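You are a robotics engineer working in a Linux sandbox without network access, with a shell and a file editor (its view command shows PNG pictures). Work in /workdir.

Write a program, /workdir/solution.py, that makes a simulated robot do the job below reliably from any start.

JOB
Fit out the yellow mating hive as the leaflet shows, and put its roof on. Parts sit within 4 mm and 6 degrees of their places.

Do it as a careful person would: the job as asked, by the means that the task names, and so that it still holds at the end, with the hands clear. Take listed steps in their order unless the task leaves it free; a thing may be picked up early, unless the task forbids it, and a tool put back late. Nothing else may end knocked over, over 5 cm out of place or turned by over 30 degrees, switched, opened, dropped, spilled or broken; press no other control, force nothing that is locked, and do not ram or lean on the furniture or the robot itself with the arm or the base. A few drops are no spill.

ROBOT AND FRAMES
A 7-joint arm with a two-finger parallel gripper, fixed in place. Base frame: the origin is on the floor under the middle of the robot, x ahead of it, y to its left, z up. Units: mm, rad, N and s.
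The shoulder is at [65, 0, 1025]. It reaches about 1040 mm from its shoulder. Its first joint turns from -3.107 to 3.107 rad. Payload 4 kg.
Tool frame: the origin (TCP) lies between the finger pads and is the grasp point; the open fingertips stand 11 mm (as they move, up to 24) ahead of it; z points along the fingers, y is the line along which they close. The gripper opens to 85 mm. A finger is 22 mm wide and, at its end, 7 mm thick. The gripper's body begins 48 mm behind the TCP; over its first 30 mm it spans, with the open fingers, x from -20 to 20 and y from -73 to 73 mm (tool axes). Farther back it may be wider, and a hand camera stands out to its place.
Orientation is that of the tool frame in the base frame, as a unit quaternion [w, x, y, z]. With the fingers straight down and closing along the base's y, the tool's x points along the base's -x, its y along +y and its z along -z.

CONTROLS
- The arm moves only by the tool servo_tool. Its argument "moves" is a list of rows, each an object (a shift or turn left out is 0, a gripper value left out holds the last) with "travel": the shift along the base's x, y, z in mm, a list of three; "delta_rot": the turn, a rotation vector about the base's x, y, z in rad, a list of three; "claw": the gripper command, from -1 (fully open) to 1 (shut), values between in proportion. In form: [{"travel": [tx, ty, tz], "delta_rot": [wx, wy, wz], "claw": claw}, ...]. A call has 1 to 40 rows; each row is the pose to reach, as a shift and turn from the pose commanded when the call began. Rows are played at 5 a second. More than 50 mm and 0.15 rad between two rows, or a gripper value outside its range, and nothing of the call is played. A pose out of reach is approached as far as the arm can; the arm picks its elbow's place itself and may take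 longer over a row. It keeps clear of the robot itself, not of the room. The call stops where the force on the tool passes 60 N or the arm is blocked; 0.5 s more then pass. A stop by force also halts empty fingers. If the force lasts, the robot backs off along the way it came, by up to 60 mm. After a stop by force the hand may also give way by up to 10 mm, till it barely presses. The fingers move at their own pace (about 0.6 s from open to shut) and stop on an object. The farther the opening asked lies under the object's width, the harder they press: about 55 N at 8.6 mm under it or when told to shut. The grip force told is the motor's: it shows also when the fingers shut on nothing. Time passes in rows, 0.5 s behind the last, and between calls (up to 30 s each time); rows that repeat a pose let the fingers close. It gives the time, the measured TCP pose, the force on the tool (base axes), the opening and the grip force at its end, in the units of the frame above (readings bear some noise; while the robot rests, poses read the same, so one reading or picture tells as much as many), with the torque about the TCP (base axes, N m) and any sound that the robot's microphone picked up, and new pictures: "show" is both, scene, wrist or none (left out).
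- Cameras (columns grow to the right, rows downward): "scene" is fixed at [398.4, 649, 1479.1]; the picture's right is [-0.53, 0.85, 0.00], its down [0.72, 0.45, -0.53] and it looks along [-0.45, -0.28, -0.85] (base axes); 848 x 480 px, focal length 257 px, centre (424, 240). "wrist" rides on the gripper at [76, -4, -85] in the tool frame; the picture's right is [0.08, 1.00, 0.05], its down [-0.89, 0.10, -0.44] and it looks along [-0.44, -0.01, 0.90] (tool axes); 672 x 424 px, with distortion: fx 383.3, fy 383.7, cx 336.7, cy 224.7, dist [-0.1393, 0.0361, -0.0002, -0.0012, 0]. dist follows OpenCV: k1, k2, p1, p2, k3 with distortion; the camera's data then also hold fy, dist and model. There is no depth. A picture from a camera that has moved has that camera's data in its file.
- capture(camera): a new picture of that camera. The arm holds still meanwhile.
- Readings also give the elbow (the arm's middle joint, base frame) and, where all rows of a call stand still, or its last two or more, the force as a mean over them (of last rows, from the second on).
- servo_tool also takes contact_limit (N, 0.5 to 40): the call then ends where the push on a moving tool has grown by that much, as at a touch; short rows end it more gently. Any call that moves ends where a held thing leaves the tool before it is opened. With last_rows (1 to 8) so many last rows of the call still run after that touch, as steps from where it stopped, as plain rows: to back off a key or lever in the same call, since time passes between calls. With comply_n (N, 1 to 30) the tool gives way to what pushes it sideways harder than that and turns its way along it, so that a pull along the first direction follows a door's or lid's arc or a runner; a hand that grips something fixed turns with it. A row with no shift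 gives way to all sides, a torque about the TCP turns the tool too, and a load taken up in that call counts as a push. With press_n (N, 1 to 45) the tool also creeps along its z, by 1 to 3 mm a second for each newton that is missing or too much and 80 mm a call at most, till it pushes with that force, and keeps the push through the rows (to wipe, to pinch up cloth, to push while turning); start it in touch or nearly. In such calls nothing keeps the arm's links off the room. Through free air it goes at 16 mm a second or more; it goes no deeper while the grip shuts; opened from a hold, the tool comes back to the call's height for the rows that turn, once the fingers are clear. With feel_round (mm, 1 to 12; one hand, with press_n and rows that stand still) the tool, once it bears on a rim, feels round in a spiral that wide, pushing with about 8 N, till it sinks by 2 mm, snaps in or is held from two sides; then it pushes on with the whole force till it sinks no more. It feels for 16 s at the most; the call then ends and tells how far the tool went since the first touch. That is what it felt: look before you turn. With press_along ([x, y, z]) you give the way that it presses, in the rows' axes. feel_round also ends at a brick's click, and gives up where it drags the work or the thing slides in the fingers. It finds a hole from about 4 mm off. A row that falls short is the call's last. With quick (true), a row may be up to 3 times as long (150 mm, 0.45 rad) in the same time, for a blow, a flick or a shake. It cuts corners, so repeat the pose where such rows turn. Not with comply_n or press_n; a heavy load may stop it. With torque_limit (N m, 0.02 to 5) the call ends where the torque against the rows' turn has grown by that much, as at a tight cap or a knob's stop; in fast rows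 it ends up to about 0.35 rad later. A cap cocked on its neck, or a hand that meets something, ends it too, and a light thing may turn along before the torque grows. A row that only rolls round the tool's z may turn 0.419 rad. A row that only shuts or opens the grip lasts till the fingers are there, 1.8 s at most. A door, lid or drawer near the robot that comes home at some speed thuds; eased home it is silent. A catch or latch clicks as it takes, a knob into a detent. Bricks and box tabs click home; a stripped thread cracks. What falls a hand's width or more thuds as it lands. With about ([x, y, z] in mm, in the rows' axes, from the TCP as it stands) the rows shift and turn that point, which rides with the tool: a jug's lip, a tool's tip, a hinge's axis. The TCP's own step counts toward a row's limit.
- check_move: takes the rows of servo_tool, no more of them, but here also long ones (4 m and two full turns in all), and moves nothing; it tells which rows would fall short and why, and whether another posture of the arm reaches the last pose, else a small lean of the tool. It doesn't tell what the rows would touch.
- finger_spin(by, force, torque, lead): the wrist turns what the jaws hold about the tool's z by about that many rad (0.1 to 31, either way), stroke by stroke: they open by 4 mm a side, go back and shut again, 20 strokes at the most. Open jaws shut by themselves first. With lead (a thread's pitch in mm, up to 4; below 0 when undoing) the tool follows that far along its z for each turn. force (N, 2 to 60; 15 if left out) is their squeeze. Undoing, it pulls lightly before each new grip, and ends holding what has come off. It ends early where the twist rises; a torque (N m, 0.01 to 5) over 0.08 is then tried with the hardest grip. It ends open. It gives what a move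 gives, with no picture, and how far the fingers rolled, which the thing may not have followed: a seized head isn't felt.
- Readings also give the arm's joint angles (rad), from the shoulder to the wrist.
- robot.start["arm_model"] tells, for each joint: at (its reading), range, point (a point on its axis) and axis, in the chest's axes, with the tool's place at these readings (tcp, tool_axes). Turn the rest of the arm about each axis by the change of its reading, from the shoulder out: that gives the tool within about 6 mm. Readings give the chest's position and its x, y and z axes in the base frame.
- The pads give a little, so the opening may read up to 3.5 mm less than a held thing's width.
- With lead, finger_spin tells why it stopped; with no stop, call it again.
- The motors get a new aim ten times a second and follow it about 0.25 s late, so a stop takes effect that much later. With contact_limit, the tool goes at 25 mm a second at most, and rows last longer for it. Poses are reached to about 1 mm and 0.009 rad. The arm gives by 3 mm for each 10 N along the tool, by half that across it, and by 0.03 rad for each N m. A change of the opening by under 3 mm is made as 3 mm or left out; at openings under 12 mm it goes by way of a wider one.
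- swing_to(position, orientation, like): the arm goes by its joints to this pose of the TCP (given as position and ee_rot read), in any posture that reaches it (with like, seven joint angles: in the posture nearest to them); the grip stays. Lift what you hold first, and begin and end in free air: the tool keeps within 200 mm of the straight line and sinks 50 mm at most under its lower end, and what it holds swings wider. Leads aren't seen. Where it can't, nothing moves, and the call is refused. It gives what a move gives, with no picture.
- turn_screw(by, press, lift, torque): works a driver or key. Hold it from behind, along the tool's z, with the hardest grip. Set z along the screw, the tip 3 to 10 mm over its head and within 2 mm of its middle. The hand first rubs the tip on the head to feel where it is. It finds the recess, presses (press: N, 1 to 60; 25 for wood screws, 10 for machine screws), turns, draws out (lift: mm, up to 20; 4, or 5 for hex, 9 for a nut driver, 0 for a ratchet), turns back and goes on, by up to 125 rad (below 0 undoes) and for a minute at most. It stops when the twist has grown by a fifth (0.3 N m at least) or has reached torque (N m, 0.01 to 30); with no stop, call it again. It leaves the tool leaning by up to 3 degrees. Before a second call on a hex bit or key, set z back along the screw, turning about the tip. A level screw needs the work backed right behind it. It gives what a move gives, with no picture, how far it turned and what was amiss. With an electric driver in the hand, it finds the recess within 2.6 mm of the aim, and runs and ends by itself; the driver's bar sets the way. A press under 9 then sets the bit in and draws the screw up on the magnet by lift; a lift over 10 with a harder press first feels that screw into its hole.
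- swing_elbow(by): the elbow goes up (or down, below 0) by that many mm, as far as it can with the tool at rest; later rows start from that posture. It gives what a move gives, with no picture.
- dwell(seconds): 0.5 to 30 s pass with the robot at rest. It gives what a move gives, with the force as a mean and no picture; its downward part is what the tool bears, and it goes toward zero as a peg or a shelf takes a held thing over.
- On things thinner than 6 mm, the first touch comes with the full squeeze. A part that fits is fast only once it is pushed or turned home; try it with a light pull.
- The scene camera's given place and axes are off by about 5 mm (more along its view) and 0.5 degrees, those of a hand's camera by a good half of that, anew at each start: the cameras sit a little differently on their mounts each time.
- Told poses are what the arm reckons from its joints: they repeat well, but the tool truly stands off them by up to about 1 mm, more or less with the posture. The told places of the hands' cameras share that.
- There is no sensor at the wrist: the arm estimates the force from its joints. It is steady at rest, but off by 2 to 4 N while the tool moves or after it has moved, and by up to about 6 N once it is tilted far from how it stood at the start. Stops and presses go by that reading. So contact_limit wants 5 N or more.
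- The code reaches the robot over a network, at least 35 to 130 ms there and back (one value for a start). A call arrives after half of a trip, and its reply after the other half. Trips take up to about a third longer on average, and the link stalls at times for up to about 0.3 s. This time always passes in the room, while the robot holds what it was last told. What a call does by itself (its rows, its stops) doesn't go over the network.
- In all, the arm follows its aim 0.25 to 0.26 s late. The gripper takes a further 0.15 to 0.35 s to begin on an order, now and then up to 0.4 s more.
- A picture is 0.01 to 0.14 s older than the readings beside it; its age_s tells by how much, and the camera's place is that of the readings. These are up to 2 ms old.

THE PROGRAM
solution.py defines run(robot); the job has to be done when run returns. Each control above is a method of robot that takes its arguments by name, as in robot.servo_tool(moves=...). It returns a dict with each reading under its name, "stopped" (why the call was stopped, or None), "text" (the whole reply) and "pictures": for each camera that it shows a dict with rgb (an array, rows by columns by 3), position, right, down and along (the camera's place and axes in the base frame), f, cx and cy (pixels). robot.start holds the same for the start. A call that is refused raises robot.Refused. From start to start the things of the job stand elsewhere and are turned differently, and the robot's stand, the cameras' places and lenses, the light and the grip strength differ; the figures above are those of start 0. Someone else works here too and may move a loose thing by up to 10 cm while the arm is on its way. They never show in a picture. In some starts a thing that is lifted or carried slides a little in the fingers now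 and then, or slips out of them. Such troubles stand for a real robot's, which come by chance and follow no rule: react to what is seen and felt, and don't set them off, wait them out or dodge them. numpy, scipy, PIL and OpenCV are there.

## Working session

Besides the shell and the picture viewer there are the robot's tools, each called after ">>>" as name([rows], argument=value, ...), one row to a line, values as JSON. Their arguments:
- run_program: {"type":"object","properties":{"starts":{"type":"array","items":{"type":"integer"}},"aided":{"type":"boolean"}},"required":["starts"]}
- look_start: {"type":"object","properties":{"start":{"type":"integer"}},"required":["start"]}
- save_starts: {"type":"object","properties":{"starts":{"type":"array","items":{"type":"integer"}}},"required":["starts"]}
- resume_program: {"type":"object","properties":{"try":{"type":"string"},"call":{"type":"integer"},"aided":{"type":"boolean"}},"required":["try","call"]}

Start 0 reads:
time: 0.0
position: [-14.9, 375.9, 1066.5]
ee_rot: [0.0, 0.0, 1.0, 0.0]
force: [0.0, 0.0, 0.0]
wrist_torque: [0.0, 0.0, 0.0]
grip_width: 85.3
gripper_force: 0.1
joint angles: [1.573, 0.19, -0.234, 1.585, 0.045, 1.37, 1.33]
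elbow: [65.1, 77.9, 1438.0]
chest position: [-0.1, -0.2, 1024.8]
chest axes: [[1.0, 0.0004, 0.0], [-0.0004, 1.0, 0.0], [0.0, 0.0, 1.0]]
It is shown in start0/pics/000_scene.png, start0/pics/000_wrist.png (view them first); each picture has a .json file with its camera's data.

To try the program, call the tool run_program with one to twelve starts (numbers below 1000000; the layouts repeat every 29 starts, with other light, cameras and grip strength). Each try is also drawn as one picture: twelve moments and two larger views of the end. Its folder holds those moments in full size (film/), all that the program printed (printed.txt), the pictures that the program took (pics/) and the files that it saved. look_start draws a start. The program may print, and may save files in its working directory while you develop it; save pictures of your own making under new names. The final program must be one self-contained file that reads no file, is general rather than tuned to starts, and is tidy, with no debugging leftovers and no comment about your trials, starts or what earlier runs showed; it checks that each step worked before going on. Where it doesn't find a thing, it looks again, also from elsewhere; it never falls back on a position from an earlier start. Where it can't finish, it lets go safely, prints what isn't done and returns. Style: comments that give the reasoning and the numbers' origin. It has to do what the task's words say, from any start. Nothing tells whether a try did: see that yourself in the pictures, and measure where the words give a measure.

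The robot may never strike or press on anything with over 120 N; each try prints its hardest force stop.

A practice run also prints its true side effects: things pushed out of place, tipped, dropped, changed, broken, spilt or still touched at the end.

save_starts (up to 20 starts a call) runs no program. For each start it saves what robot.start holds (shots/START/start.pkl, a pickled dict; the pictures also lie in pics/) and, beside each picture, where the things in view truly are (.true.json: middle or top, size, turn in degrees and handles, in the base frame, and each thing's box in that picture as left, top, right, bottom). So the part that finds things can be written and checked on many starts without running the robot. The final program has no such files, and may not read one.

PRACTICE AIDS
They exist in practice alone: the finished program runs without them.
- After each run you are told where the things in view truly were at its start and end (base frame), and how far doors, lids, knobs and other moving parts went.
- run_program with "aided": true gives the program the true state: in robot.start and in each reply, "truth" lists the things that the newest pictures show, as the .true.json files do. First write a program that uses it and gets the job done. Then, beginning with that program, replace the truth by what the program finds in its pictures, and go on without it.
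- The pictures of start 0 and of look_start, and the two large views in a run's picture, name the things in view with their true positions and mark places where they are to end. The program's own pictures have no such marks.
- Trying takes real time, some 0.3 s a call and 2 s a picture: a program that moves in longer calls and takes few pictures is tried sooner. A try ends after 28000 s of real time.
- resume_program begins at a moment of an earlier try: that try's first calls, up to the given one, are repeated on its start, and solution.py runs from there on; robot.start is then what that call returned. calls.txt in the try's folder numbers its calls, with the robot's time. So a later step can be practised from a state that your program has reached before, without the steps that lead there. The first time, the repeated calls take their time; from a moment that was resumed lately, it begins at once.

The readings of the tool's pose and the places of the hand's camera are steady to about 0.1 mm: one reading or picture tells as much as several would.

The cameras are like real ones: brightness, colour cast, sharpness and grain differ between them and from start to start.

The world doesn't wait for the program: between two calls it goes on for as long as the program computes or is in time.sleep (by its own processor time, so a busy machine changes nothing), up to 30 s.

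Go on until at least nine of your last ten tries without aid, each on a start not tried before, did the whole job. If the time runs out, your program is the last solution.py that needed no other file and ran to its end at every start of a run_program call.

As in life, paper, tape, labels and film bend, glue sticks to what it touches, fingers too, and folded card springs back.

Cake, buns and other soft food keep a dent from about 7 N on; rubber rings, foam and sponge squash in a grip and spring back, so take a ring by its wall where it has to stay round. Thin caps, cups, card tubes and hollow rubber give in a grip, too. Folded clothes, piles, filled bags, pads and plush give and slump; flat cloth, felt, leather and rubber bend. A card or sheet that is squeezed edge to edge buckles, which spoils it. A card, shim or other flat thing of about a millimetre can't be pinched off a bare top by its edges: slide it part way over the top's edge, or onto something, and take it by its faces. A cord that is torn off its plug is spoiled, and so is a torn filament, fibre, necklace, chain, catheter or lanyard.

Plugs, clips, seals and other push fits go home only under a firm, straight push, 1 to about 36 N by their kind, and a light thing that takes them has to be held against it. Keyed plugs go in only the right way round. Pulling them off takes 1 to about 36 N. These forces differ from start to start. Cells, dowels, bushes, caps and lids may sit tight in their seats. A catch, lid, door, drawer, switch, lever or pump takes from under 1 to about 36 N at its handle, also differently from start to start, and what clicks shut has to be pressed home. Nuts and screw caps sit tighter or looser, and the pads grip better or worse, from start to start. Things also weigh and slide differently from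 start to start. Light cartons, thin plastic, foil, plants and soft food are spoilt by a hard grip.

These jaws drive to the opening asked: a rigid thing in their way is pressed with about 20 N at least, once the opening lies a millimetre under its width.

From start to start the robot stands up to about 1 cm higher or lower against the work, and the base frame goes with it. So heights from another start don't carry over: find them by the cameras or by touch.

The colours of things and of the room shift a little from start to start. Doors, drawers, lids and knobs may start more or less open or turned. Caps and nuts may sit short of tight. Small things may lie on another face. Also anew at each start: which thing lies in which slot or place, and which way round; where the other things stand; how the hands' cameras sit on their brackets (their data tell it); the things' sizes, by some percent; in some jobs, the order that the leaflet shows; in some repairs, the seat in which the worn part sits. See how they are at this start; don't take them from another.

```bash
cd /workdir; ls -laR . | head -50; cat start0/pics/*.json; nproc; python3 -c "import cv2, numpy, scipy; print(cv2.__version__, numpy.__version__, scipy.__version__)"
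```

```text
.:
total 16
drwxr-xr-x  4 agent agent 4096 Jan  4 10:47 .
drwxr-xr-x 22 root  root  4096 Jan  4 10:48 ..
drwxr-xr-x  2 agent agent 4096 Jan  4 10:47 pics
drwxr-xr-x  3 agent agent 4096 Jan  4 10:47 start0

./pics:
total 8
drwxr-xr-x 2 agent agent 4096 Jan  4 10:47 .
drwxr-xr-x 4 agent agent 4096 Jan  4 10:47 ..

./start0:
total 12
drwxr-xr-x 3 agent agent 4096 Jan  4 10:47 .
drwxr-xr-x 4 agent agent 4096 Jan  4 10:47 ..
drwxr-xr-x 2 agent agent 4096 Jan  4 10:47 pics

./start0/pics:
total 992
drwxr-xr-x 2 agent agent   4096 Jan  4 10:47 .
drwxr-xr-x 3 agent agent   4096 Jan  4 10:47 ..
-rw-r--r-- 1 agent agent    195 Jan  1  1970 000_scene.json
-rw-r--r-- 1 agent agent 586840 Jan  1  1970 000_scene.png
-rw-r--r-- 1 agent agent    277 Jan  1  1970 000_wrist.json
-rw-r--r-- 1 agent agent 407212 Jan  1  1970 000_wrist.png
{"position": [398.4, 649.0, 1479.1], "right": [-0.525, 0.8511, 0.0], "down": [0.7243, 0.4467, -0.5253], "along": [-0.4471, -0.2757, -0.8509], "f": 257.4, "cx": 424.0, "cy": 240.0, "age_s": 0.074}{"position": [-91.5, 372.2, 1151.5], "right": [-0.0826, 0.9954, -0.0492], "down": [0.8942, 0.0958, 0.4372], "along": [0.4398, -0.0079, -0.898], "f": 383.3, "cx": 336.7, "cy": 224.7, "fy": 383.7, "dist": [-0.1393, 0.0361, -0.0002, -0.0012, 0], "model": "radial", "age_s": 0.028}2
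4.12.0 2.3.5 1.16.1
```

View /workdir/start0/pics/000_scene.png

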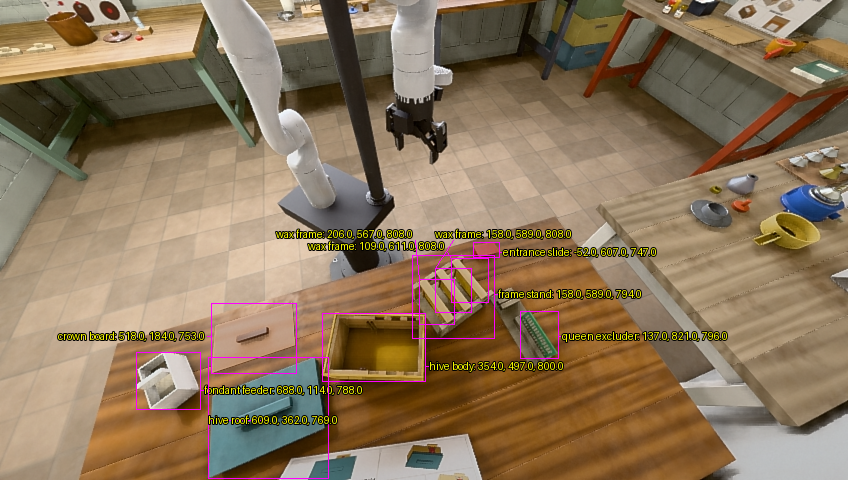

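View /workdir/start0/pics/000_wrist.png

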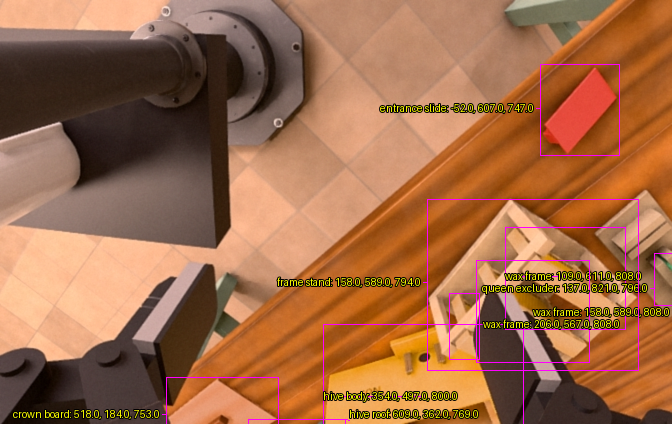

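>>> save_starts(starts=[0,1,2,3,4,5,6,7,8,9,10,11,12,13,14,15,16,17,18,19])

```text
shots/0: start.pkl, pics/000_scene.true.json, pics/000_wrist.true.json
shots/1: start.pkl, pics/000_scene.true.json, pics/000_wrist.true.json
shots/2: start.pkl, pics/000_scene.true.json, pics/000_wrist.true.json
shots/3: start.pkl, pics/000_scene.true.json, pics/000_wrist.true.json
shots/4: start.pkl, pics/000_scene.true.json, pics/000_wrist.true.json
shots/5: start.pkl, pics/000_scene.true.json, pics/000_wrist.true.json
shots/6: start.pkl, pics/000_scene.true.json, pics/000_wrist.true.json
shots/7: start.pkl, pics/000_scene.true.json, pics/000_wrist.true.json
shots/8: start.pkl, pics/000_scene.true.json, pics/000_wrist.true.json
shots/9: start.pkl, pics/000_scene.true.json, pics/000_wrist.true.json
shots/10: start.pkl, pics/000_scene.true.json, pics/000_wrist.true.json
shots/11: start.pkl, pics/000_scene.true.json, pics/000_wrist.true.json
shots/12: start.pkl, pics/000_scene.true.json, pics/000_wrist.true.json
shots/13: start.pkl, pics/000_scene.true.json, pics/000_wrist.true.json
shots/14: start.pkl, pics/000_scene.true.json, pics/000_wrist.true.json
shots/15: start.pkl, pics/000_scene.true.json, pics/000_wrist.true.json
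shots/16: start.pkl, pics/000_scene.true.json, pics/000_wrist.true.json
shots/17: start.pkl, pics/000_scene.true.json, pics/000_wrist.true.json
shots/18: start.pkl, pics/000_scene.true.json, pics/000_wrist.true.json
shots/19: start.pkl, pics/000_scene.true.json, pics/000_wrist.true.json
```

>>> look_start(start=1)

```text
time: 0.0
position: [473.6, 168.6, 1049.3]
ee_rot: [0.001, 0.0, 1.0, 0.001]
force: [0.0, 0.0, 0.0]
wrist_torque: [0.0, 0.0, 0.0]
grip_width: 85.1
gripper_force: 0.1
joint angles: [-0.136, 0.447, -0.812, 1.419, 0.323, 1.412, 2.464]
elbow: [235.1, -31.0, 1406.1]
chest position: [-0.0, 0.1, 1024.7]
chest axes: [[1.0, 0.0, 0.0], [0.0, 1.0, 0.0], [0.0, 0.0, 1.0]]
pictures: runs/002_start1/pics/000_scene.png, runs/002_start1/pics/000_wrist.png
```

```bash
cd /workdir; cat shots/0/pics/000_scene.true.json; echo; cat shots/1/pics/000_scene.true.json; ls shots/0/pics; python3 -c "
import pickle
d=pickle.load(open('shots/0/start.pkl','rb'))
for k,v in d.items():
    if k!='pictures': print(k,v)
    else:
        for c,p in v.items(): print(c,{a:(b if a!='rgb' else b.shape) for a,b in p.items()})
"
```

```text
{"time_s": 0.0, "things": [{"name": "hive body", "centre": [354.0, 497.0, 800.0], "size": [217.0, 163.0, 112.0], "yaw": -60.0, "tilt": 0, "foot_top_z": [744.0, 856.0], "box": [322, 313, 425, 381]}, {"name": "wax frame", "centre": [109.0, 611.0, 808.0], "size": [21.0, 125.0, 85.0], "yaw": 155.0, "tilt": 0, "foot_top_z": [765.0, 850.0], "box": [451, 258, 488, 302]}, {"name": "wax frame", "centre": [158.0, 589.0, 808.0], "size": [21.0, 125.0, 85.0], "yaw": 155.0, "tilt": 0, "foot_top_z": [765.0, 850.0], "box": [435, 268, 471, 312]}, {"name": "wax frame", "centre": [206.0, 567.0, 808.0], "size": [21.0, 125.0, 85.0], "yaw": 155.0, "tilt": 0, "foot_top_z": [765.0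, 850.0], "box": [419, 279, 454, 324]}, {"name": "queen excluder", "centre": [137.0, 821.0, 796.0], "size": [3.0, 108.0, 94.0], "yaw": -35.0, "tilt": 1, "foot_top_z": [749.0, 843.0], "box": [520, 311, 558, 358]}, {"name": "entrance slide", "centre": [-52.0, 607.0, 747.0], "size": [43.0, 19.0, 81.0], "yaw": 53.0, "tilt": 76, "foot_top_z": [728.0, 766.0], "box": [473, 242, 499, 257]}, {"name": "fondant feeder", "centre": [688.0, 114.0, 788.0], "size": [56.0, 106.0, 89.0], "yaw": -15.0, "tilt": 0, "foot_top_z": [744.0, 833.0], "box": [136, 352, 200, 409]}, {"name": "crown board", "centre": [518.0, 184.0, 753.0], "size": [206.0, 124.0, 18.0], "yaw": 140.0, "tilt": 0, "foot_top_z": [744.0, 762.0], "box": [211, 303, 296, 373]}, {"name": "hive roof", "centre": [609.0, 362.0, 769.0], "size": [236.0, 154.0, 51.0], "yaw": -38.0, "tilt": 0, "foot_top_z": [744.0, 795.0], "box": [208, 357, 328, 478]}, {"name": "frame stand", "centre": [158.0, 589.0, 794.0], "size": [164.0, 134.0, 101.0], "yaw": -25.0, "tilt": 0, "foot_top_z": [744.0, 844.0], "box": [412, 255, 494, 338]}]}
{"time_s": 0.0, "things": [{"name": "hive body", "centre": [510.0, 257.0, 796.0], "size": [223.0, 168.0, 116.0], "yaw": 123.0, "tilt": 0, "foot_top_z": [738.0, 854.0], "box": [395, 133, 483, 231]}, {"name": "wax frame", "centre": [291.0, 443.0, 804.0], "size": [22.0, 129.0, 88.0], "yaw": 119.0, "tilt": 0, "foot_top_z": [760.0, 848.0], "box": [379, 246, 428, 287]}, {"name": "wax frame", "centre": [318.0, 395.0, 804.0], "size": [22.0, 129.0, 88.0], "yaw": 119.0, "tilt": 0, "foot_top_z": [760.0, 848.0], "box": [393, 229, 442, 271]}, {"name": "wax frame", "centre": [345.0, 347.0, 804.0], "size": [22.0, 129.0, 88.0], "yaw": 119.0, "tilt": 0, "foot_top_z": [760.0, 848.0], "box": [407, 214, 455, 255]}, {"name": "queen excluder",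 "centre": [365.0, 574.0, 792.0], "size": [3.0, 112.0, 97.0], "yaw": -88.0, "tilt": 1, "foot_top_z": [744.0, 841.0], "box": [332, 240, 356, 293]}, {"name": "entrance slide", "centre": [183.0, 483.0, 741.0], "size": [44.0, 19.0, 84.0], "yaw": -157.0, "tilt": 76, "foot_top_z": [722.0, 761.0], "box": [389, 306, 426, 342]}, {"name": "fondant feeder", "centre": [835.0, -249.0, 784.0], "size": [58.0, 110.0, 92.0], "yaw": 155.0, "tilt": 0, "foot_top_z": [738.0, 830.0], "box": [508, 57, 542, 86]}, {"name": "crown board", "centre": [589.0, -74.0, 747.0], "size": [212.0, 128.0, 19.0], "yaw": -59.0, "tilt": 0, "foot_top_z": [738.0, 757.0], "box": [482, 113, 546, 169]}, {"name": "hive roof", "centre": [780.0, 34.0, 764.0], "size": [243.0, 158.0, 53.0], "yaw": 20.0, "tilt": 0, "foot_top_z": [738.0, 791.0], "box": [419, 77, 502, 142]}, {"name": "frame stand", "centre": [318.0, 395.0, 790.0], "size": [169.0, 139.0, 104.0], "yaw": -61.0, "tilt": 0, "foot_top_z": [738.0, 842.0], "box": [372, 209, 461, 303]}, {"name": "mating hive leaflet", "centre": [753.0, 445.0, 879.0], "size": [448.0, 206.0, 283.0], "yaw": -62.0, "tilt": 0, "foot_top_z": [738.0, 1021.0], "box": [229, 21, 417, 219]}]}000_scene.json
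000_scene.png
000_scene.true.json
000_wrist.json
000_wrist.png
000_wrist.true.json
stopped None
text time: 0.0
position: [-14.9, 375.9, 1066.5]
ee_rot: [0.0, 0.0, 1.0, 0.0]
force: [0.0, 0.0, 0.0]
wrist_torque: [0.0, 0.0, 0.0]
grip_width: 85.3
gripper_force: 0.1
joint angles: [1.573, 0.19, -0.234, 1.585, 0.045, 1.37, 1.33]
elbow: [65.1, 77.9, 1438.0]
chest position: [-0.1, -0.2, 1024.8]
chest axes: [[1.0, 0.0004, 0.0], [-0.0004, 1.0, 0.0], [0.0, 0.0, 1.0]]
time 0.0
position [-14.9, 375.9, 1066.5]
ee_rot [0.0, 0.0, 1.0, 0.0]
force [0.0, 0.0, 0.0]
wrist_torque [0.0, 0.0, 0.0]
grip_width 85.3
gripper_force 0.1
joint angles [1.573, 0.19, -0.234, 1.585, 0.045, 1.37, 1.33]
elbow [65.1, 77.9, 1438.0]
chest position [-0.1, -0.2, 1024.8]
chest axes [[1.0, 0.0004, 0.0], [-0.0004, 1.0, 0.0], [0.0, 0.0, 1.0]]
scene {'position': array([ 398.4,  649. , 1479.1]), 'right': array([-0.525 ,  0.8511,  0.    ]), 'down': array([ 0.7243,  0.4467, -0.5253]), 'along': array([-0.4471, -0.2757, -0.8509]), 'f': 257.4, 'cx': 424.0, 'cy': 240.0, 'age_s': 0.074, 'rgb': (480, 848, 3)}
wrist {'position': array([ -91.5,  372.2, 1151.5]), 'right': array([-0.0826,  0.9954, -0.0492]), 'down': array([0.8942, 0.0958, 0.4372]), 'along': array([ 0.4398, -0.0079, -0.898 ]), 'f': 383.3, 'cx': 336.7, 'cy': 224.7, 'fy': 383.7, 'dist': array([-0.1393,  0.0361, -0.0002, -0.0012,  0.    ]), 'model': 'radial', 'age_s': 0.028, 'rgb': (424, 672, 3)}
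arm_model {'at': [1.57289, 0.19094, -0.23422, 1.58528, 0.04503, 1.37096, 1.32977], 'range': [[-3.05433, 3.05433], [-2.19911, 2.19911], [-3.05433, 3.05433], [0.03491, 2.53073], [-3.05433, 3.05433], [-2.04204, 2.04204], [-3.05433, 3.05433]], 'point': [[60.0, 0.0, -128.4], [65.4, 0.0, 0.0], [71.7, 39.9, 206.6], [65.4, 78.4, 413.4], [10.4, 275.3, 372.2], [-14.5, 376.1, 351.2], [-14.6, 376.0, 183.7]], 'axis': [[0.0, 0.0, 1.0], [-1.0, -0.002, 0.0], [0.0004, -0.1898, -0.9818], [-0.9722, -0.2298, 0.044], [0.2339, -0.9517, 0.1989], [-0.9711, -0.2387, -0.0002], [-0.0002, 0.0003, 1.0]], 'slides': [False, False, False, False, False, False, False], 'tcp': [-14.6, 375.9, 41.7], 'tool_axes': [[-1.0, -0.0001, -0.0002], [-0.0001, 1.0, -0.0003], [0.0002, -0.0003, -1.0]]}
```

View /workdir/runs/002_start1/pics/000_scene.png

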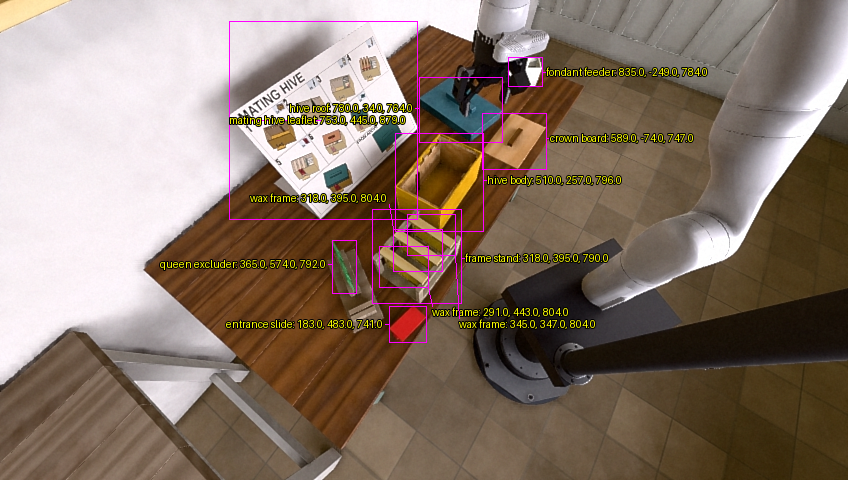

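View /workdir/runs/002_start1/pics/000_wrist.png

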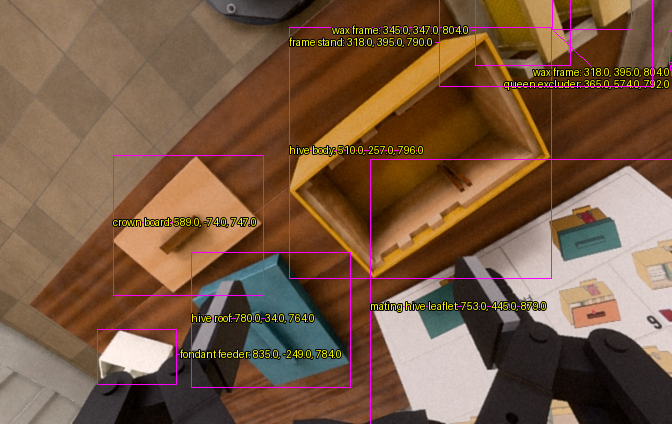

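>>> save_starts(starts=[20,21,22,23,24,25,26,27,28,29,30,31,32,33,34,35,36,37,38,39])

```text
shots/20: start.pkl, pics/000_scene.true.json, pics/000_wrist.true.json
shots/21: start.pkl, pics/000_scene.true.json, pics/000_wrist.true.json
shots/22: start.pkl, pics/000_scene.true.json, pics/000_wrist.true.json
shots/23: start.pkl, pics/000_scene.true.json, pics/000_wrist.true.json
shots/24: start.pkl, pics/000_scene.true.json, pics/000_wrist.true.json
shots/25: start.pkl, pics/000_scene.true.json, pics/000_wrist.true.json
shots/26: start.pkl, pics/000_scene.true.json, pics/000_wrist.true.json
shots/27: start.pkl, pics/000_scene.true.json, pics/000_wrist.true.json
shots/28: start.pkl, pics/000_scene.true.json, pics/000_wrist.true.json
shots/29: start.pkl, pics/000_scene.true.json, pics/000_wrist.true.json
shots/30: start.pkl, pics/000_scene.true.json, pics/000_wrist.true.json
shots/31: start.pkl, pics/000_scene.true.json, pics/000_wrist.true.json
shots/32: start.pkl, pics/000_scene.true.json, pics/000_wrist.true.json
shots/33: start.pkl, pics/000_scene.true.json, pics/000_wrist.true.json
shots/34: start.pkl, pics/000_scene.true.json, pics/000_wrist.true.json
shots/35: start.pkl, pics/000_scene.true.json, pics/000_wrist.true.json
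shots/36: start.pkl, pics/000_scene.true.json, pics/000_wrist.true.json
shots/37: start.pkl, pics/000_scene.true.json, pics/000_wrist.true.json
shots/38: start.pkl, pics/000_scene.true.json, pics/000_wrist.true.json
shots/39: start.pkl, pics/000_scene.true.json, pics/000_wrist.true.json
```

```bash
cd /workdir; mkdir -p dev v; cat > dev/common.py <<'E'
import pickle, json, numpy as np, cv2, os
def load(s): return pickle.load(open(f'/workdir/shots/{s}/start.pkl','rb'))
def truth(s):
    out=[];seen=set()
    for c in ('scene','wrist'):
        for t in json.load(open(f'/workdir/shots/{s}/pics/000_{c}.true.json'))['things']:
            k=(t['name'],tuple(t['centre']))
            if k not in seen: seen.add(k); t['cam']=c; out.append(t)
    return out
def save(name,rgb): cv2.imwrite('/workdir/v/'+name, np.ascontiguousarray(rgb[...,::-1]) if rgb.ndim==3 else rgb)
def grid(ims,n):
    ims=list(ims)
    while len(ims)%n: ims.append(np.zeros_like(ims[0]))
    return np.vstack([np.hstack(ims[i:i+n]) for i in range(0,len(ims),n)])
E
cd dev; python3 -c "
from common import *
for k in range(0,20,6):
    ims=[]
    for s in range(k,min(k+6,20)):
        im=load(s)['pictures']['scene']['rgb'].copy(); cv2.putText(im,str(s),(10,30),0,1,(255,0,255),2); ims.append(im)
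    save(f'sc{k}.png',grid(ims,2))
for s in range(20):
    d=load(s)
    print('==',s,d['position'],d['chest position'],d['pictures']['scene']['position'],d['pictures']['scene']['f'],d['pictures']['wrist']['f'])
    for t in truth(s): print('  ',t['name'],t['centre'],t['size'],t['yaw'],t['tilt'],t['foot_top_z'],t['cam'], {k:v for k,v in t.items() if k not in ('name','centre','size','yaw','tilt','foot_top_z','cam','box')})
"
```

```text
== 0 [-14.9, 375.9, 1066.5] [-0.1, -0.2, 1024.8] [ 398.4  649.  1479.1] 257.4 383.3
   hive body [354.0, 497.0, 800.0] [217.0, 163.0, 112.0] -60.0 0 [744.0, 856.0] scene {}
   wax frame [109.0, 611.0, 808.0] [21.0, 125.0, 85.0] 155.0 0 [765.0, 850.0] scene {}
   wax frame [158.0, 589.0, 808.0] [21.0, 125.0, 85.0] 155.0 0 [765.0, 850.0] scene {}
   wax frame [206.0, 567.0, 808.0] [21.0, 125.0, 85.0] 155.0 0 [765.0, 850.0] scene {}
   queen excluder [137.0, 821.0, 796.0] [3.0, 108.0, 94.0] -35.0 1 [749.0, 843.0] scene {}
   entrance slide [-52.0, 607.0, 747.0] [43.0, 19.0, 81.0] 53.0 76 [728.0, 766.0] scene {}
   fondant feeder [688.0, 114.0, 788.0] [56.0, 106.0, 89.0] -15.0 0 [744.0, 833.0] scene {}
   crown board [518.0, 184.0, 753.0] [206.0, 124.0, 18.0] 140.0 0 [744.0, 762.0] scene {}
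   hive roof [609.0, 362.0, 769.0] [236.0, 154.0, 51.0] -38.0 0 [744.0, 795.0] scene {}
   frame stand [158.0, 589.0, 794.0] [164.0, 134.0, 101.0] -25.0 0 [744.0, 844.0] scene {}
== 1 [473.6, 168.6, 1049.3] [-0.0, 0.1, 1024.7] [  51.4  499.3 1474.6] 296.7 315.7
   hive body [510.0, 257.0, 796.0] [223.0, 168.0, 116.0] 123.0 0 [738.0, 854.0] scene {}
   wax frame [291.0, 443.0, 804.0] [22.0, 129.0, 88.0] 119.0 0 [760.0, 848.0] scene {}
   wax frame [318.0, 395.0, 804.0] [22.0, 129.0, 88.0] 119.0 0 [760.0, 848.0] scene {}
   wax frame [345.0, 347.0, 804.0] [22.0, 129.0, 88.0] 119.0 0 [760.0, 848.0] scene {}
   queen excluder [365.0, 574.0, 792.0] [3.0, 112.0, 97.0] -88.0 1 [744.0, 841.0] scene {}
   entrance slide [183.0, 483.0, 741.0] [44.0, 19.0, 84.0] -157.0 76 [722.0, 761.0] scene {}
   fondant feeder [835.0, -249.0, 784.0] [58.0, 110.0, 92.0] 155.0 0 [738.0, 830.0] scene {}
   crown board [589.0, -74.0, 747.0] [212.0, 128.0, 19.0] -59.0 0 [738.0, 757.0] scene {}
   hive roof [780.0, 34.0, 764.0] [243.0, 158.0, 53.0] 20.0 0 [738.0, 791.0] scene {}
   frame stand [318.0, 395.0, 790.0] [169.0, 139.0, 104.0] -61.0 0 [738.0, 842.0] scene {}
   mating hive leaflet [753.0, 445.0, 879.0] [448.0, 206.0, 283.0] -62.0 0 [738.0, 1021.0] scene {}
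== 2 [348.3, 261.8, 1097.4] [-0.1, -0.2, 1024.7] [ 399.1  499.  1476.5] 328.2 318.1
   hive body [300.0, 349.0, 798.0] [218.0, 165.0, 113.0] 40.0 0 [741.0, 854.0] scene {}
   wax frame [135.0, 539.0, 805.0] [21.0, 126.0, 86.0] 126.0 0 [762.0, 848.0] scene {}
   wax frame [166.0, 495.0, 805.0] [21.0, 126.0, 86.0] 126.0 0 [762.0, 848.0] scene {}
   wax frame [198.0, 452.0, 805.0] [21.0, 126.0, 86.0] 126.0 0 [762.0, 848.0] scene {}
   queen excluder [116.0, 743.0, 794.0] [3.0, 109.0, 95.0] -57.0 1 [747.0, 841.0] scene {}
   entrance slide [-37.0, 580.0, 744.0] [43.0, 19.0, 82.0] -131.0 76 [725.0, 764.0] scene {}
   fondant feeder [640.0, -11.0, 786.0] [57.0, 107.0, 90.0] -145.0 0 [741.0, 831.0] scene {}
   crown board [495.0, 151.0, 750.0] [208.0, 125.0, 19.0] -72.0 0 [741.0, 760.0] scene {}
   hive roof [680.0, 297.0, 767.0] [238.0, 155.0, 52.0] 139.0 0 [741.0, 793.0] scene {}
   frame stand [166.0, 495.0, 792.0] [166.0, 136.0, 101.0] -54.0 0 [741.0, 842.0] scene {}
== 3 [270.3, 404.7, 1031.6] [0.3, -0.1, 1024.9] [ 400.8  649.1 1307.2] 257.4 388.5
   hive body [400.0, 400.0, 788.0] [218.0, 165.0, 113.0] 38.0 0 [732.0, 845.0] scene {}
   wax frame [142.0, 567.0, 796.0] [21.0, 126.0, 86.0] 128.0 0 [753.0, 839.0] scene {}
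   wax frame [176.0, 524.0, 796.0] [21.0, 126.0, 86.0] 128.0 0 [753.0, 839.0] scene {}
   wax frame [209.0, 482.0, 796.0] [21.0, 126.0, 86.0] 128.0 0 [753.0, 839.0] scene {}
   queen excluder [90.0, 645.0, 785.0] [3.0, 109.0, 95.0] -53.0 1 [738.0, 832.0] scene {}
   fondant feeder [771.0, -6.0, 777.0] [57.0, 107.0, 90.0] 42.0 0 [732.0, 821.0] scene {}
   crown board [502.0, 94.0, 741.0] [208.0, 125.0, 19.0] 125.0 0 [732.0, 750.0] scene {}
   hive roof [741.0, 298.0, 758.0] [238.0, 155.0, 52.0] 38.0 0 [732.0, 783.0] scene {}
   frame stand [176.0, 524.0, 782.0] [166.0, 135.0, 101.0] -52.0 0 [732.0, 833.0] scene {}
   slotted block [57.0, 621.0, 745.0] [78.0, 205.0, 27.0] -53.0 0 [732.0, 759.0] scene {}
   mating hive leaflet [535.0, 689.0, 864.0] [418.0, 192.0, 264.0] -36.0 0 [732.0, 996.0] scene {}
== 4 [414.0, -199.6, 1092.4] [-0.0, 0.1, 1024.9] [  52.4  649.  1473.7] 382.9 367.6
   hive body [592.0, 181.0, 793.0] [211.0, 159.0, 109.0] -11.0 0 [739.0, 848.0] scene {}
   wax frame [426.0, 473.0, 801.0] [21.0, 121.0, 83.0] 91.0 0 [760.0, 842.0] scene {}
   wax frame [427.0, 421.0, 801.0] [21.0, 121.0, 83.0] 91.0 0 [760.0, 842.0] scene {}
   wax frame [428.0, 370.0, 801.0] [21.0, 121.0, 83.0] 91.0 0 [760.0, 842.0] scene {}
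   queen excluder [497.0, 615.0, 790.0] [3.0, 105.0, 91.0] -63.0 1 [745.0, 836.0] scene {}
   entrance slide [614.0, 461.0, 742.0] [41.0, 18.0, 79.0] -12.0 76 [724.0, 761.0] scene {}
   fondant feeder [540.0, -251.0, 782.0] [55.0, 104.0, 87.0] 9.0 0 [739.0, 825.0] scene {}
   crown board [525.0, -79.0, 748.0] [200.0, 120.0, 18.0] -80.0 0 [739.0, 757.0] scene {}
   hive roof [750.0, -119.0, 764.0] [230.0, 150.0, 50.0] -57.0 0 [739.0, 789.0] scene {}
== 5 [266.7, 374.0, 1075.2] [-0.0, -0.0, 1025.0] [ 220.2  648.9 1473.4] 350.4 350.7
   hive body [438.0, 539.0, 795.0] [221.0, 166.0, 114.0] 24.0 0 [738.0, 852.0] scene {}
   wax frame [100.0, 585.0, 803.0] [22.0, 127.0, 87.0] 139.0 0 [759.0, 846.0] scene {}
   wax frame [141.0, 549.0, 803.0] [22.0, 127.0, 87.0] 139.0 0 [759.0, 846.0] scene {}
   wax frame [182.0, 513.0, 803.0] [22.0, 127.0, 87.0] 139.0 0 [759.0, 846.0] scene {}
   queen excluder [58.0, 722.0, 791.0] [3.0, 110.0, 96.0] -48.0 1 [743.0, 839.0] scene {}
   entrance slide [276.0, 607.0, 741.0] [43.0, 19.0, 83.0] -98.0 76 [721.0, 761.0] scene {}
   fondant feeder [724.0, 15.0, 783.0] [57.0, 108.0, 91.0] 111.0 0 [737.0, 828.0] scene {}
   crown board [496.0, 202.0, 747.0] [210.0, 126.0, 19.0] -41.0 0 [737.0, 756.0] scene {}
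   hive roof [747.0, 246.0, 764.0] [240.0, 157.0, 52.0] -41.0 0 [738.0, 790.0] scene {}
   frame stand [141.0, 549.0, 789.0] [167.0, 137.0, 102.0] -41.0 0 [737.0, 840.0] scene {}
== 6 [202.2, 390.1, 1042.9] [-0.1, 0.1, 1024.7] [ 221.2  650.3 1322.7] 257.4 378.6
   hive body [373.0, 601.0, 804.0] [217.0, 163.0, 112.0] 118.0 0 [748.0, 860.0] scene {}
   wax frame [154.0, 552.0, 811.0] [21.0, 125.0, 85.0] 115.0 0 [769.0, 854.0] scene {}
   wax frame [176.0, 504.0, 811.0] [21.0, 125.0, 85.0] 115.0 0 [769.0, 854.0] scene {}
   wax frame [199.0, 456.0, 811.0] [21.0, 125.0, 85.0] 115.0 0 [769.0, 854.0] scene {}
   queen excluder [98.0, 813.0, 800.0] [3.0, 108.0, 94.0] -42.0 1 [753.0, 847.0] scene {}
   entrance slide [258.0, 754.0, 751.0] [43.0, 19.0, 81.0] -122.0 76 [732.0, 770.0] scene {}
   fondant feeder [605.0, 73.0, 792.0] [56.0, 106.0, 89.0] 180.0 0 [748.0, 837.0] scene {}
   crown board [445.0, 204.0, 757.0] [206.0, 124.0, 18.0] -50.0 0 [748.0, 766.0] scene {}
   hive roof [569.0, 415.0, 773.0] [236.0, 154.0, 51.0] -135.0 0 [748.0, 799.0] scene {}
   frame stand [176.0, 504.0, 798.0] [164.0, 134.0, 101.0] -65.0 0 [748.0, 848.0] scene {}
== 7 [393.2, 238.6, 1122.5] [0.2, -0.1, 1025.0] [  51.5  499.2 1473.9] 326.7 357.3
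   hive body [519.0, 289.0, 795.0] [214.0, 162.0, 111.0] 162.0 0 [739.0, 850.0] scene {}
   wax frame [295.0, 546.0, 802.0] [21.0, 123.0, 84.0] 118.0 0 [760.0, 844.0] scene {}
   wax frame [319.0, 499.0, 802.0] [21.0, 123.0, 84.0] 118.0 0 [760.0, 844.0] scene {}
   wax frame [344.0, 452.0, 802.0] [21.0, 123.0, 84.0] 118.0 0 [760.0, 844.0] scene {}
   queen excluder [253.0, 630.0, 791.0] [3.0, 107.0, 93.0] -54.0 1 [745.0, 838.0] scene {}
   entrance slide [171.0, 667.0, 742.0] [42.0, 19.0, 80.0] 101.0 76 [723.0, 761.0] scene {}
   fondant feeder [641.0, -163.0, 783.0] [56.0, 105.0, 88.0] -148.0 0 [739.0, 827.0] scene {}
   crown board [499.0, 33.0, 748.0] [204.0, 123.0, 18.0] -67.0 0 [739.0, 757.0] scene {}
   hive roof [801.0, 65.0, 764.0] [234.0, 152.0, 51.0] -1.0 0 [739.0, 790.0] scene {}
   frame stand [319.0, 499.0, 789.0] [163.0, 133.0, 100.0] -62.0 0 [739.0, 839.0] scene {}
== 8 [460.0, -32.2, 1049.1] [0.1, 0.1, 1024.8] [  51.6  649.2 1479.5] 318.7 311.2
   hive body [489.0, 439.0, 800.0] [210.0, 158.0, 109.0] 151.0 0 [746.0, 854.0] scene {}
   wax frame [254.0, 615.0, 807.0] [21.0, 121.0, 82.0] 123.0 0 [766.0, 849.0] scene {}
   wax frame [282.0, 571.0, 807.0] [21.0, 121.0, 82.0] 123.0 0 [766.0, 849.0] scene {}
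   wax frame [310.0, 528.0, 807.0] [21.0, 121.0, 82.0] 123.0 0 [766.0, 849.0] scene {}
   queen excluder [290.0, 742.0, 797.0] [3.0, 105.0, 91.0] -64.0 1 [751.0, 842.0] scene {}
   entrance slide [150.0, 774.0, 749.0] [41.0, 18.0, 79.0] -142.0 76 [730.0, 767.0] scene {}
   fondant feeder [733.0, -30.0, 789.0] [54.0, 103.0, 86.0] -109.0 0 [746.0, 832.0] scene {}
   crown board [526.0, 99.0, 754.0] [199.0, 120.0, 18.0] -58.0 0 [746.0, 763.0] scene {}
   hive roof [672.0, 214.0, 770.0] [228.0, 149.0, 50.0] -73.0 0 [746.0, 795.0] scene {}
== 9 [457.4, 293.7, 1055.2] [0.2, -0.1, 1024.8] [ 399.6 -497.7 1483.5] 390.3 385.6
   hive body [532.0, 378.0, 803.0] [210.0, 158.0, 109.0] -130.0 0 [749.0, 858.0] scene {}
   wax frame [288.0, 507.0, 811.0] [21.0, 121.0, 82.0] 142.0 0 [770.0, 852.0] scene {}
   wax frame [328.0, 475.0, 811.0] [21.0, 121.0, 82.0] 142.0 0 [770.0, 852.0] scene {}
   wax frame [369.0, 443.0, 811.0] [21.0, 121.0, 82.0] 142.0 0 [770.0, 852.0] scene {}
   queen excluder [247.0, 669.0, 800.0] [3.0, 105.0, 91.0] -48.0 1 [755.0, 846.0] scene {}
   entrance slide [327.0, 780.0, 752.0] [41.0, 18.0, 79.0] 108.0 76 [734.0, 771.0] scene {}
   fondant feeder [722.0, -55.0, 792.0] [54.0, 103.0, 86.0] -78.0 0 [749.0, 835.0] scene {}
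   crown board [587.0, 142.0, 758.0] [199.0, 120.0, 18.0] -67.0 0 [749.0, 767.0] scene {}
   hive roof [795.0, 155.0, 774.0] [228.0, 149.0, 50.0] -53.0 0 [749.0, 799.0] scene {}
   frame stand [328.0, 475.0, 798.0] [159.0, 130.0, 97.0] -38.0 0 [749.0, 847.0] scene {}
== 10 [328.1, 322.3, 1034.7] [0.0, 0.1, 1024.7] [ 400.4  649.2 1470.7] 302.8 387.4
   hive body [439.0, 344.0, 792.0] [216.0, 163.0, 112.0] -58.0 0 [736.0, 848.0] scene {}
   wax frame [175.0, 434.0, 800.0] [21.0, 125.0, 85.0] 119.0 0 [757.0, 842.0] scene {}
   wax frame [200.0, 388.0, 800.0] [21.0, 125.0, 85.0] 119.0 0 [757.0, 842.0] scene {}
   wax frame [226.0, 341.0, 800.0] [21.0, 125.0, 85.0] 119.0 0 [757.0, 842.0] scene {}
   queen excluder [162.0, 724.0, 788.0] [3.0, 108.0, 94.0] -29.0 3 [742.0, 835.0] scene {}
   entrance slide [100.0, 575.0, 741.0] [42.0, 19.0, 81.0] -11.0 81 [726.0, 757.0] scene {}
   fondant feeder [517.0, -176.0, 780.0] [56.0, 106.0, 89.0] -106.0 0 [736.0, 825.0] scene {}
   crown board [475.0, 37.0, 745.0] [206.0, 124.0, 18.0] -60.0 0 [736.0, 754.0] scene {}
   hive roof [711.0, 135.0, 761.0] [236.0, 153.0, 51.0] 116.0 0 [736.0, 787.0] scene {}
   frame stand [200.0, 388.0, 786.0] [164.0, 134.0, 100.0] -61.0 0 [736.0, 836.0] scene {}
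   mating hive leaflet [650.0, 568.0, 879.0] [453.0, 208.0, 286.0] -59.0 0 [736.0, 1022.0] scene {}
== 11 [438.5, 263.1, 1091.1] [0.1, 0.1, 1024.8] [ 220.4 -497.1 1474. ] 308.9 389.2
   hive body [418.0, 238.0, 793.0] [210.0, 158.0, 109.0] -58.0 0 [739.0, 848.0] scene {}
   wax frame [336.0, 535.0, 801.0] [21.0, 121.0, 82.0] 149.0 0 [760.0, 842.0] scene {}
   wax frame [380.0, 508.0, 801.0] [21.0, 121.0, 82.0] 149.0 0 [760.0, 842.0] scene {}
   wax frame [424.0, 481.0, 801.0] [21.0, 121.0, 82.0] 149.0 0 [760.0, 842.0] scene {}
   queen excluder [255.0, 618.0, 790.0] [3.0, 105.0, 91.0] -35.0 1 [745.0, 836.0] scene {}
   entrance slide [195.0, 707.0, 742.0] [41.0, 18.0, 79.0] 164.0 76 [724.0, 761.0] scene {}
   fondant feeder [767.0, -41.0, 782.0] [54.0, 103.0, 86.0] 108.0 0 [739.0, 825.0] scene {}
   crown board [636.0, 76.0, 748.0] [199.0, 120.0, 18.0] -33.0 0 [739.0, 757.0] scene {}
   hive roof [598.0, 386.0, 764.0] [228.0, 149.0, 50.0] -50.0 0 [739.0, 789.0] scene {}
   frame stand [380.0, 508.0, 788.0] [159.0, 130.0, 97.0] -31.0 0 [739.0, 837.0] scene {}
== 12 [347.7, 300.8, 1058.3] [0.1, 0.1, 1024.7] [ 399.3  648.3 1322.2] 297.9 345.1
   hive body [536.0, 490.0, 803.0] [214.0, 161.0, 111.0] 132.0 0 [747.0, 858.0] scene {}
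   wax frame [243.0, 507.0, 810.0] [21.0, 123.0, 84.0] 126.0 0 [768.0, 852.0] scene {}
   wax frame [274.0, 465.0, 810.0] [21.0, 123.0, 84.0] 126.0 0 [768.0, 852.0] scene {}
   wax frame [305.0, 422.0, 810.0] [21.0, 123.0, 84.0] 126.0 0 [768.0, 852.0] scene {}
   queen excluder [242.0, 644.0, 799.0] [3.0, 107.0, 93.0] -59.0 2 [753.0, 846.0] scene {}
   entrance slide [169.0, 708.0, 751.0] [42.0, 19.0, 80.0] -56.0 76 [732.0, 770.0] scene {}
   fondant feeder [680.0, -66.0, 791.0] [55.0, 105.0, 88.0] 6.0 0 [747.0, 835.0] scene {}
   crown board [553.0, 129.0, 756.0] [203.0, 122.0, 18.0] -45.0 0 [747.0, 766.0] scene {}
   hive roof [778.0, 200.0, 773.0] [233.0, 152.0, 51.0] -142.0 0 [747.0, 798.0] scene {}
   frame stand [274.0, 465.0, 797.0] [162.0, 133.0, 99.0] -54.0 0 [747.0, 847.0] scene {}
== 13 [391.2, 241.1, 1116.2] [-0.1, 0.1, 1024.8] [ 399.   649.5 1313.6] 257.4 373.0
   hive body [358.0, 344.0, 795.0] [218.0, 164.0, 113.0] 6.0 0 [738.0, 851.0] scene {}
   wax frame [222.0, 592.0, 802.0] [21.0, 125.0, 86.0] 119.0 0 [760.0, 845.0] scene {}
   wax frame [248.0, 545.0, 802.0] [21.0, 125.0, 86.0] 119.0 0 [760.0, 845.0] scene {}
   wax frame [274.0, 499.0, 802.0] [21.0, 125.0, 86.0] 119.0 0 [760.0, 845.0] scene {}
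   queen excluder [125.0, 637.0, 791.0] [3.0, 109.0, 94.0] -48.0 1 [744.0, 838.0] scene {}
   entrance slide [44.0, 698.0, 742.0] [43.0, 19.0, 82.0] 115.0 76 [722.0, 761.0] scene {}
   fondant feeder [647.0, -106.0, 783.0] [56.0, 107.0, 89.0] -53.0 0 [738.0, 828.0] scene {}
   crown board [506.0, 74.0, 748.0] [207.0, 124.0, 18.0] -53.0 0 [738.0, 757.0] scene {}
   hive roof [728.0, 194.0, 764.0] [237.0, 155.0, 52.0] -95.0 0 [738.0, 790.0] scene {}
== 14 [375.8, 264.9, 1053.3] [0.0, -0.0, 1025.0] [ 400.1  649.2 1468.1] 287.0 378.7
   hive body [345.0, 444.0, 789.0] [223.0, 168.0, 115.0] -139.0 0 [732.0, 847.0] scene {}
   wax frame [121.0, 570.0, 797.0] [22.0, 128.0, 87.0] 125.0 0 [754.0, 841.0] scene {}
   wax frame [153.0, 526.0, 797.0] [22.0, 128.0, 87.0] 125.0 0 [754.0, 841.0] scene {}
   wax frame [184.0, 481.0, 797.0] [22.0, 128.0, 87.0] 125.0 0 [754.0, 841.0] scene {}
   queen excluder [139.0, 769.0, 786.0] [3.0, 111.0, 96.0] -58.0 1 [738.0, 834.0] scene {}
   entrance slide [239.0, 679.0, 735.0] [44.0, 19.0, 83.0] -98.0 76 [716.0, 755.0] scene {}
   fondant feeder [680.0, -22.0, 778.0] [58.0, 109.0, 91.0] 79.0 0 [732.0, 823.0] scene {}
   crown board [399.0, 134.0, 741.0] [212.0, 127.0, 19.0] -46.0 0 [732.0, 751.0] scene {}
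   hive roof [580.0, 229.0, 758.0] [243.0, 158.0, 53.0] -48.0 0 [732.0, 784.0] scene {}
== 15 [479.0, 256.8, 1076.0] [0.1, -0.2, 1024.8] [ 400.1  648.8 1464.4] 295.6 377.3
   hive body [452.0, 398.0, 785.0] [209.0, 158.0, 108.0] -44.0 0 [731.0, 839.0] scene {}
   wax frame [183.0, 462.0, 793.0] [21.0, 120.0, 82.0] 136.0 0 [752.0, 834.0] scene {}
   wax frame [220.0, 427.0, 793.0] [21.0, 120.0, 82.0] 136.0 0 [752.0, 834.0] scene {}
   wax frame [257.0, 391.0, 793.0] [21.0, 120.0, 82.0] 136.0 0 [752.0, 834.0] scene {}
   queen excluder [136.0, 680.0, 782.0] [3.0, 104.0, 90.0] -36.0 1 [737.0, 827.0] scene {}
   entrance slide [96.0, 721.0, 737.0] [41.0, 18.0, 78.0] -83.0 81 [721.0, 752.0] scene {}
   fondant feeder [714.0, -117.0, 774.0] [54.0, 103.0, 86.0] 13.0 0 [731.0, 817.0] scene {}
   crown board [447.0, 57.0, 740.0] [199.0, 119.0, 18.0] -36.0 0 [731.0, 749.0] scene {}
   hive roof [643.0, 129.0, 756.0] [227.0, 148.0, 49.0] 119.0 0 [731.0, 780.0] scene {}
   mating hive leaflet [709.0, 461.0, 860.0] [409.0, 187.0, 258.0] -49.0 0 [731.0, 989.0] scene {}
   frame stand [220.0, 427.0, 780.0] [158.0, 130.0, 97.0] -44.0 0 [731.0, 828.0] scene {}
== 16 [176.1, 424.9, 1056.8] [-0.1, 0.1, 1024.7] [ 400.   648.3 1320.1] 346.9 370.2
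   hive body [470.0, 468.0, 801.0] [210.0, 159.0, 109.0] -37.0 0 [746.0, 855.0] scene {}
   wax frame [205.0, 593.0, 808.0] [21.0, 121.0, 83.0] 100.0 0 [767.0, 850.0] scene {}
   wax frame [214.0, 542.0, 808.0] [21.0, 121.0, 83.0] 100.0 0 [767.0, 850.0] scene {}
   wax frame [223.0, 491.0, 808.0] [21.0, 121.0, 83.0] 100.0 0 [767.0, 850.0] scene {}
   queen excluder [14.0, 620.0, 797.0] [3.0, 105.0, 91.0] -41.0 1 [752.0, 843.0] scene {}
   entrance slide [294.0, 421.0, 749.0] [41.0, 18.0, 79.0] -47.0 76 [731.0, 768.0] scene {}
   fondant feeder [742.0, 153.0, 789.0] [54.0, 103.0, 86.0] 114.0 0 [746.0, 833.0] scene {}
   crown board [512.0, 123.0, 755.0] [200.0, 120.0, 18.0] -28.0 0 [746.0, 764.0] scene {}
   hive roof [618.0, 324.0, 771.0] [229.0, 149.0, 50.0] -133.0 0 [746.0, 796.0] scene {}
   frame stand [214.0, 542.0, 795.0] [160.0, 131.0, 98.0] -80.0 0 [746.0, 844.0] scene {}
   slotted block [-13.0, 591.0, 759.0] [75.0, 197.0, 26.0] -41.0 0 [746.0, 773.0] scene {}
== 17 [442.3, 315.5, 1038.3] [-0.1, 0.0, 1024.8] [ 220.4  649.  1319.9] 257.4 346.3
   hive body [280.0, 417.0, 801.0] [207.0, 156.0, 107.0] 81.0 0 [747.0, 854.0] scene {}
   wax frame [58.0, 604.0, 808.0] [20.0, 119.0, 81.0] 152.0 0 [767.0, 849.0] scene {}
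   wax frame [103.0, 580.0, 808.0] [20.0, 119.0, 81.0] 152.0 0 [767.0, 849.0] scene {}
   wax frame [148.0, 556.0, 808.0] [20.0, 119.0, 81.0] 152.0 0 [767.0, 849.0] scene {}
   queen excluder [5.0, 731.0, 797.0] [3.0, 104.0, 90.0] -40.0 1 [752.0, 842.0] scene {}
   entrance slide [-201.0, 574.0, 750.0] [41.0, 18.0, 78.0] 48.0 76 [732.0, 768.0] scene {}
   fondant feeder [620.0, 141.0, 789.0] [54.0, 102.0, 85.0] 61.0 0 [747.0, 832.0] scene {}
   crown board [455.0, 204.0, 756.0] [197.0, 118.0, 18.0] -40.0 0 [747.0, 764.0] scene {}
   hive roof [566.0, 336.0, 771.0] [226.0, 147.0, 49.0] 148.0 0 [747.0, 796.0] scene {}
== 18 [94.9, 364.1, 1097.3] [0.1, -0.1, 1024.7] [ 400.   499.7 1475.2] 303.1 391.2
   hive body [493.0, 405.0, 796.0] [210.0, 159.0, 109.0] 152.0 0 [742.0, 851.0] scene {}
   wax frame [211.0, 497.0, 804.0] [21.0, 121.0, 83.0] -43.0 0 [762.0, 845.0] scene {}
   wax frame [249.0, 462.0, 804.0] [21.0, 121.0, 83.0] 137.0 0 [762.0, 845.0] scene {}
   wax frame [286.0, 426.0, 804.0] [21.0, 121.0, 83.0] 137.0 0 [762.0, 845.0] scene {}
   queen excluder [174.0, 708.0, 793.0] [3.0, 105.0, 91.0] -58.0 1 [747.0, 838.0] scene {}
   entrance slide [106.0, 753.0, 751.0] [41.0, 18.0, 79.0] -35.0 90 [742.0, 760.0] scene {}
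   fondant feeder [570.0, 46.0, 785.0] [54.0, 103.0, 86.0] -108.0 0 [742.0, 828.0] scene {}
   crown board [420.0, 200.0, 751.0] [200.0, 120.0, 18.0] 137.0 0 [742.0, 760.0] scene {}
   hive roof [699.0, 164.0, 767.0] [229.0, 149.0, 50.0] -47.0 0 [742.0, 791.0] scene {}
   frame stand [249.0, 462.0, 791.0] [160.0, 131.0, 98.0] -43.0 0 [742.0, 839.0] scene {}
== 19 [367.2, 276.9, 1037.9] [-0.0, -0.1, 1024.9] [  50.4 -497.5 1474.2] 314.7 332.8
   hive body [538.0, 95.0, 794.0] [214.0, 161.0, 111.0] -88.0 0 [739.0, 850.0] scene {}
   wax frame [453.0, 381.0, 802.0] [21.0, 123.0, 84.0] 88.0 0 [760.0, 844.0] scene {}
   wax frame [451.0, 329.0, 802.0] [21.0, 123.0, 84.0] 88.0 0 [760.0, 844.0] scene {}
   wax frame [449.0, 276.0, 802.0] [21.0, 123.0, 84.0] 88.0 0 [760.0, 844.0] scene {}
   queen excluder [477.0, 541.0, 791.0] [3.0, 107.0, 93.0] -78.0 1 [744.0, 837.0] scene {}
   entrance slide [608.0, 306.0, 742.0] [42.0, 19.0, 80.0] -161.0 76 [723.0, 761.0] scene {}
   fondant feeder [500.0, -348.0, 783.0] [55.0, 105.0, 88.0] 19.0 0 [739.0, 827.0] scene {}
   crown board [424.0, -120.0, 748.0] [203.0, 122.0, 18.0] -69.0 0 [739.0, 757.0] scene {}
   hive roof [698.0, -182.0, 764.0] [233.0, 152.0, 51.0] -125.0 0 [739.0, 789.0] scene {}
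   frame stand [451.0, 329.0, 788.0] [162.0, 133.0, 99.0] -92.0 0 [739.0, 838.0] scene {}
   slotted block [437.0, 534.0, 752.0] [76.0, 201.0, 27.0] -78.0 0 [739.0, 766.0] scene {}
```

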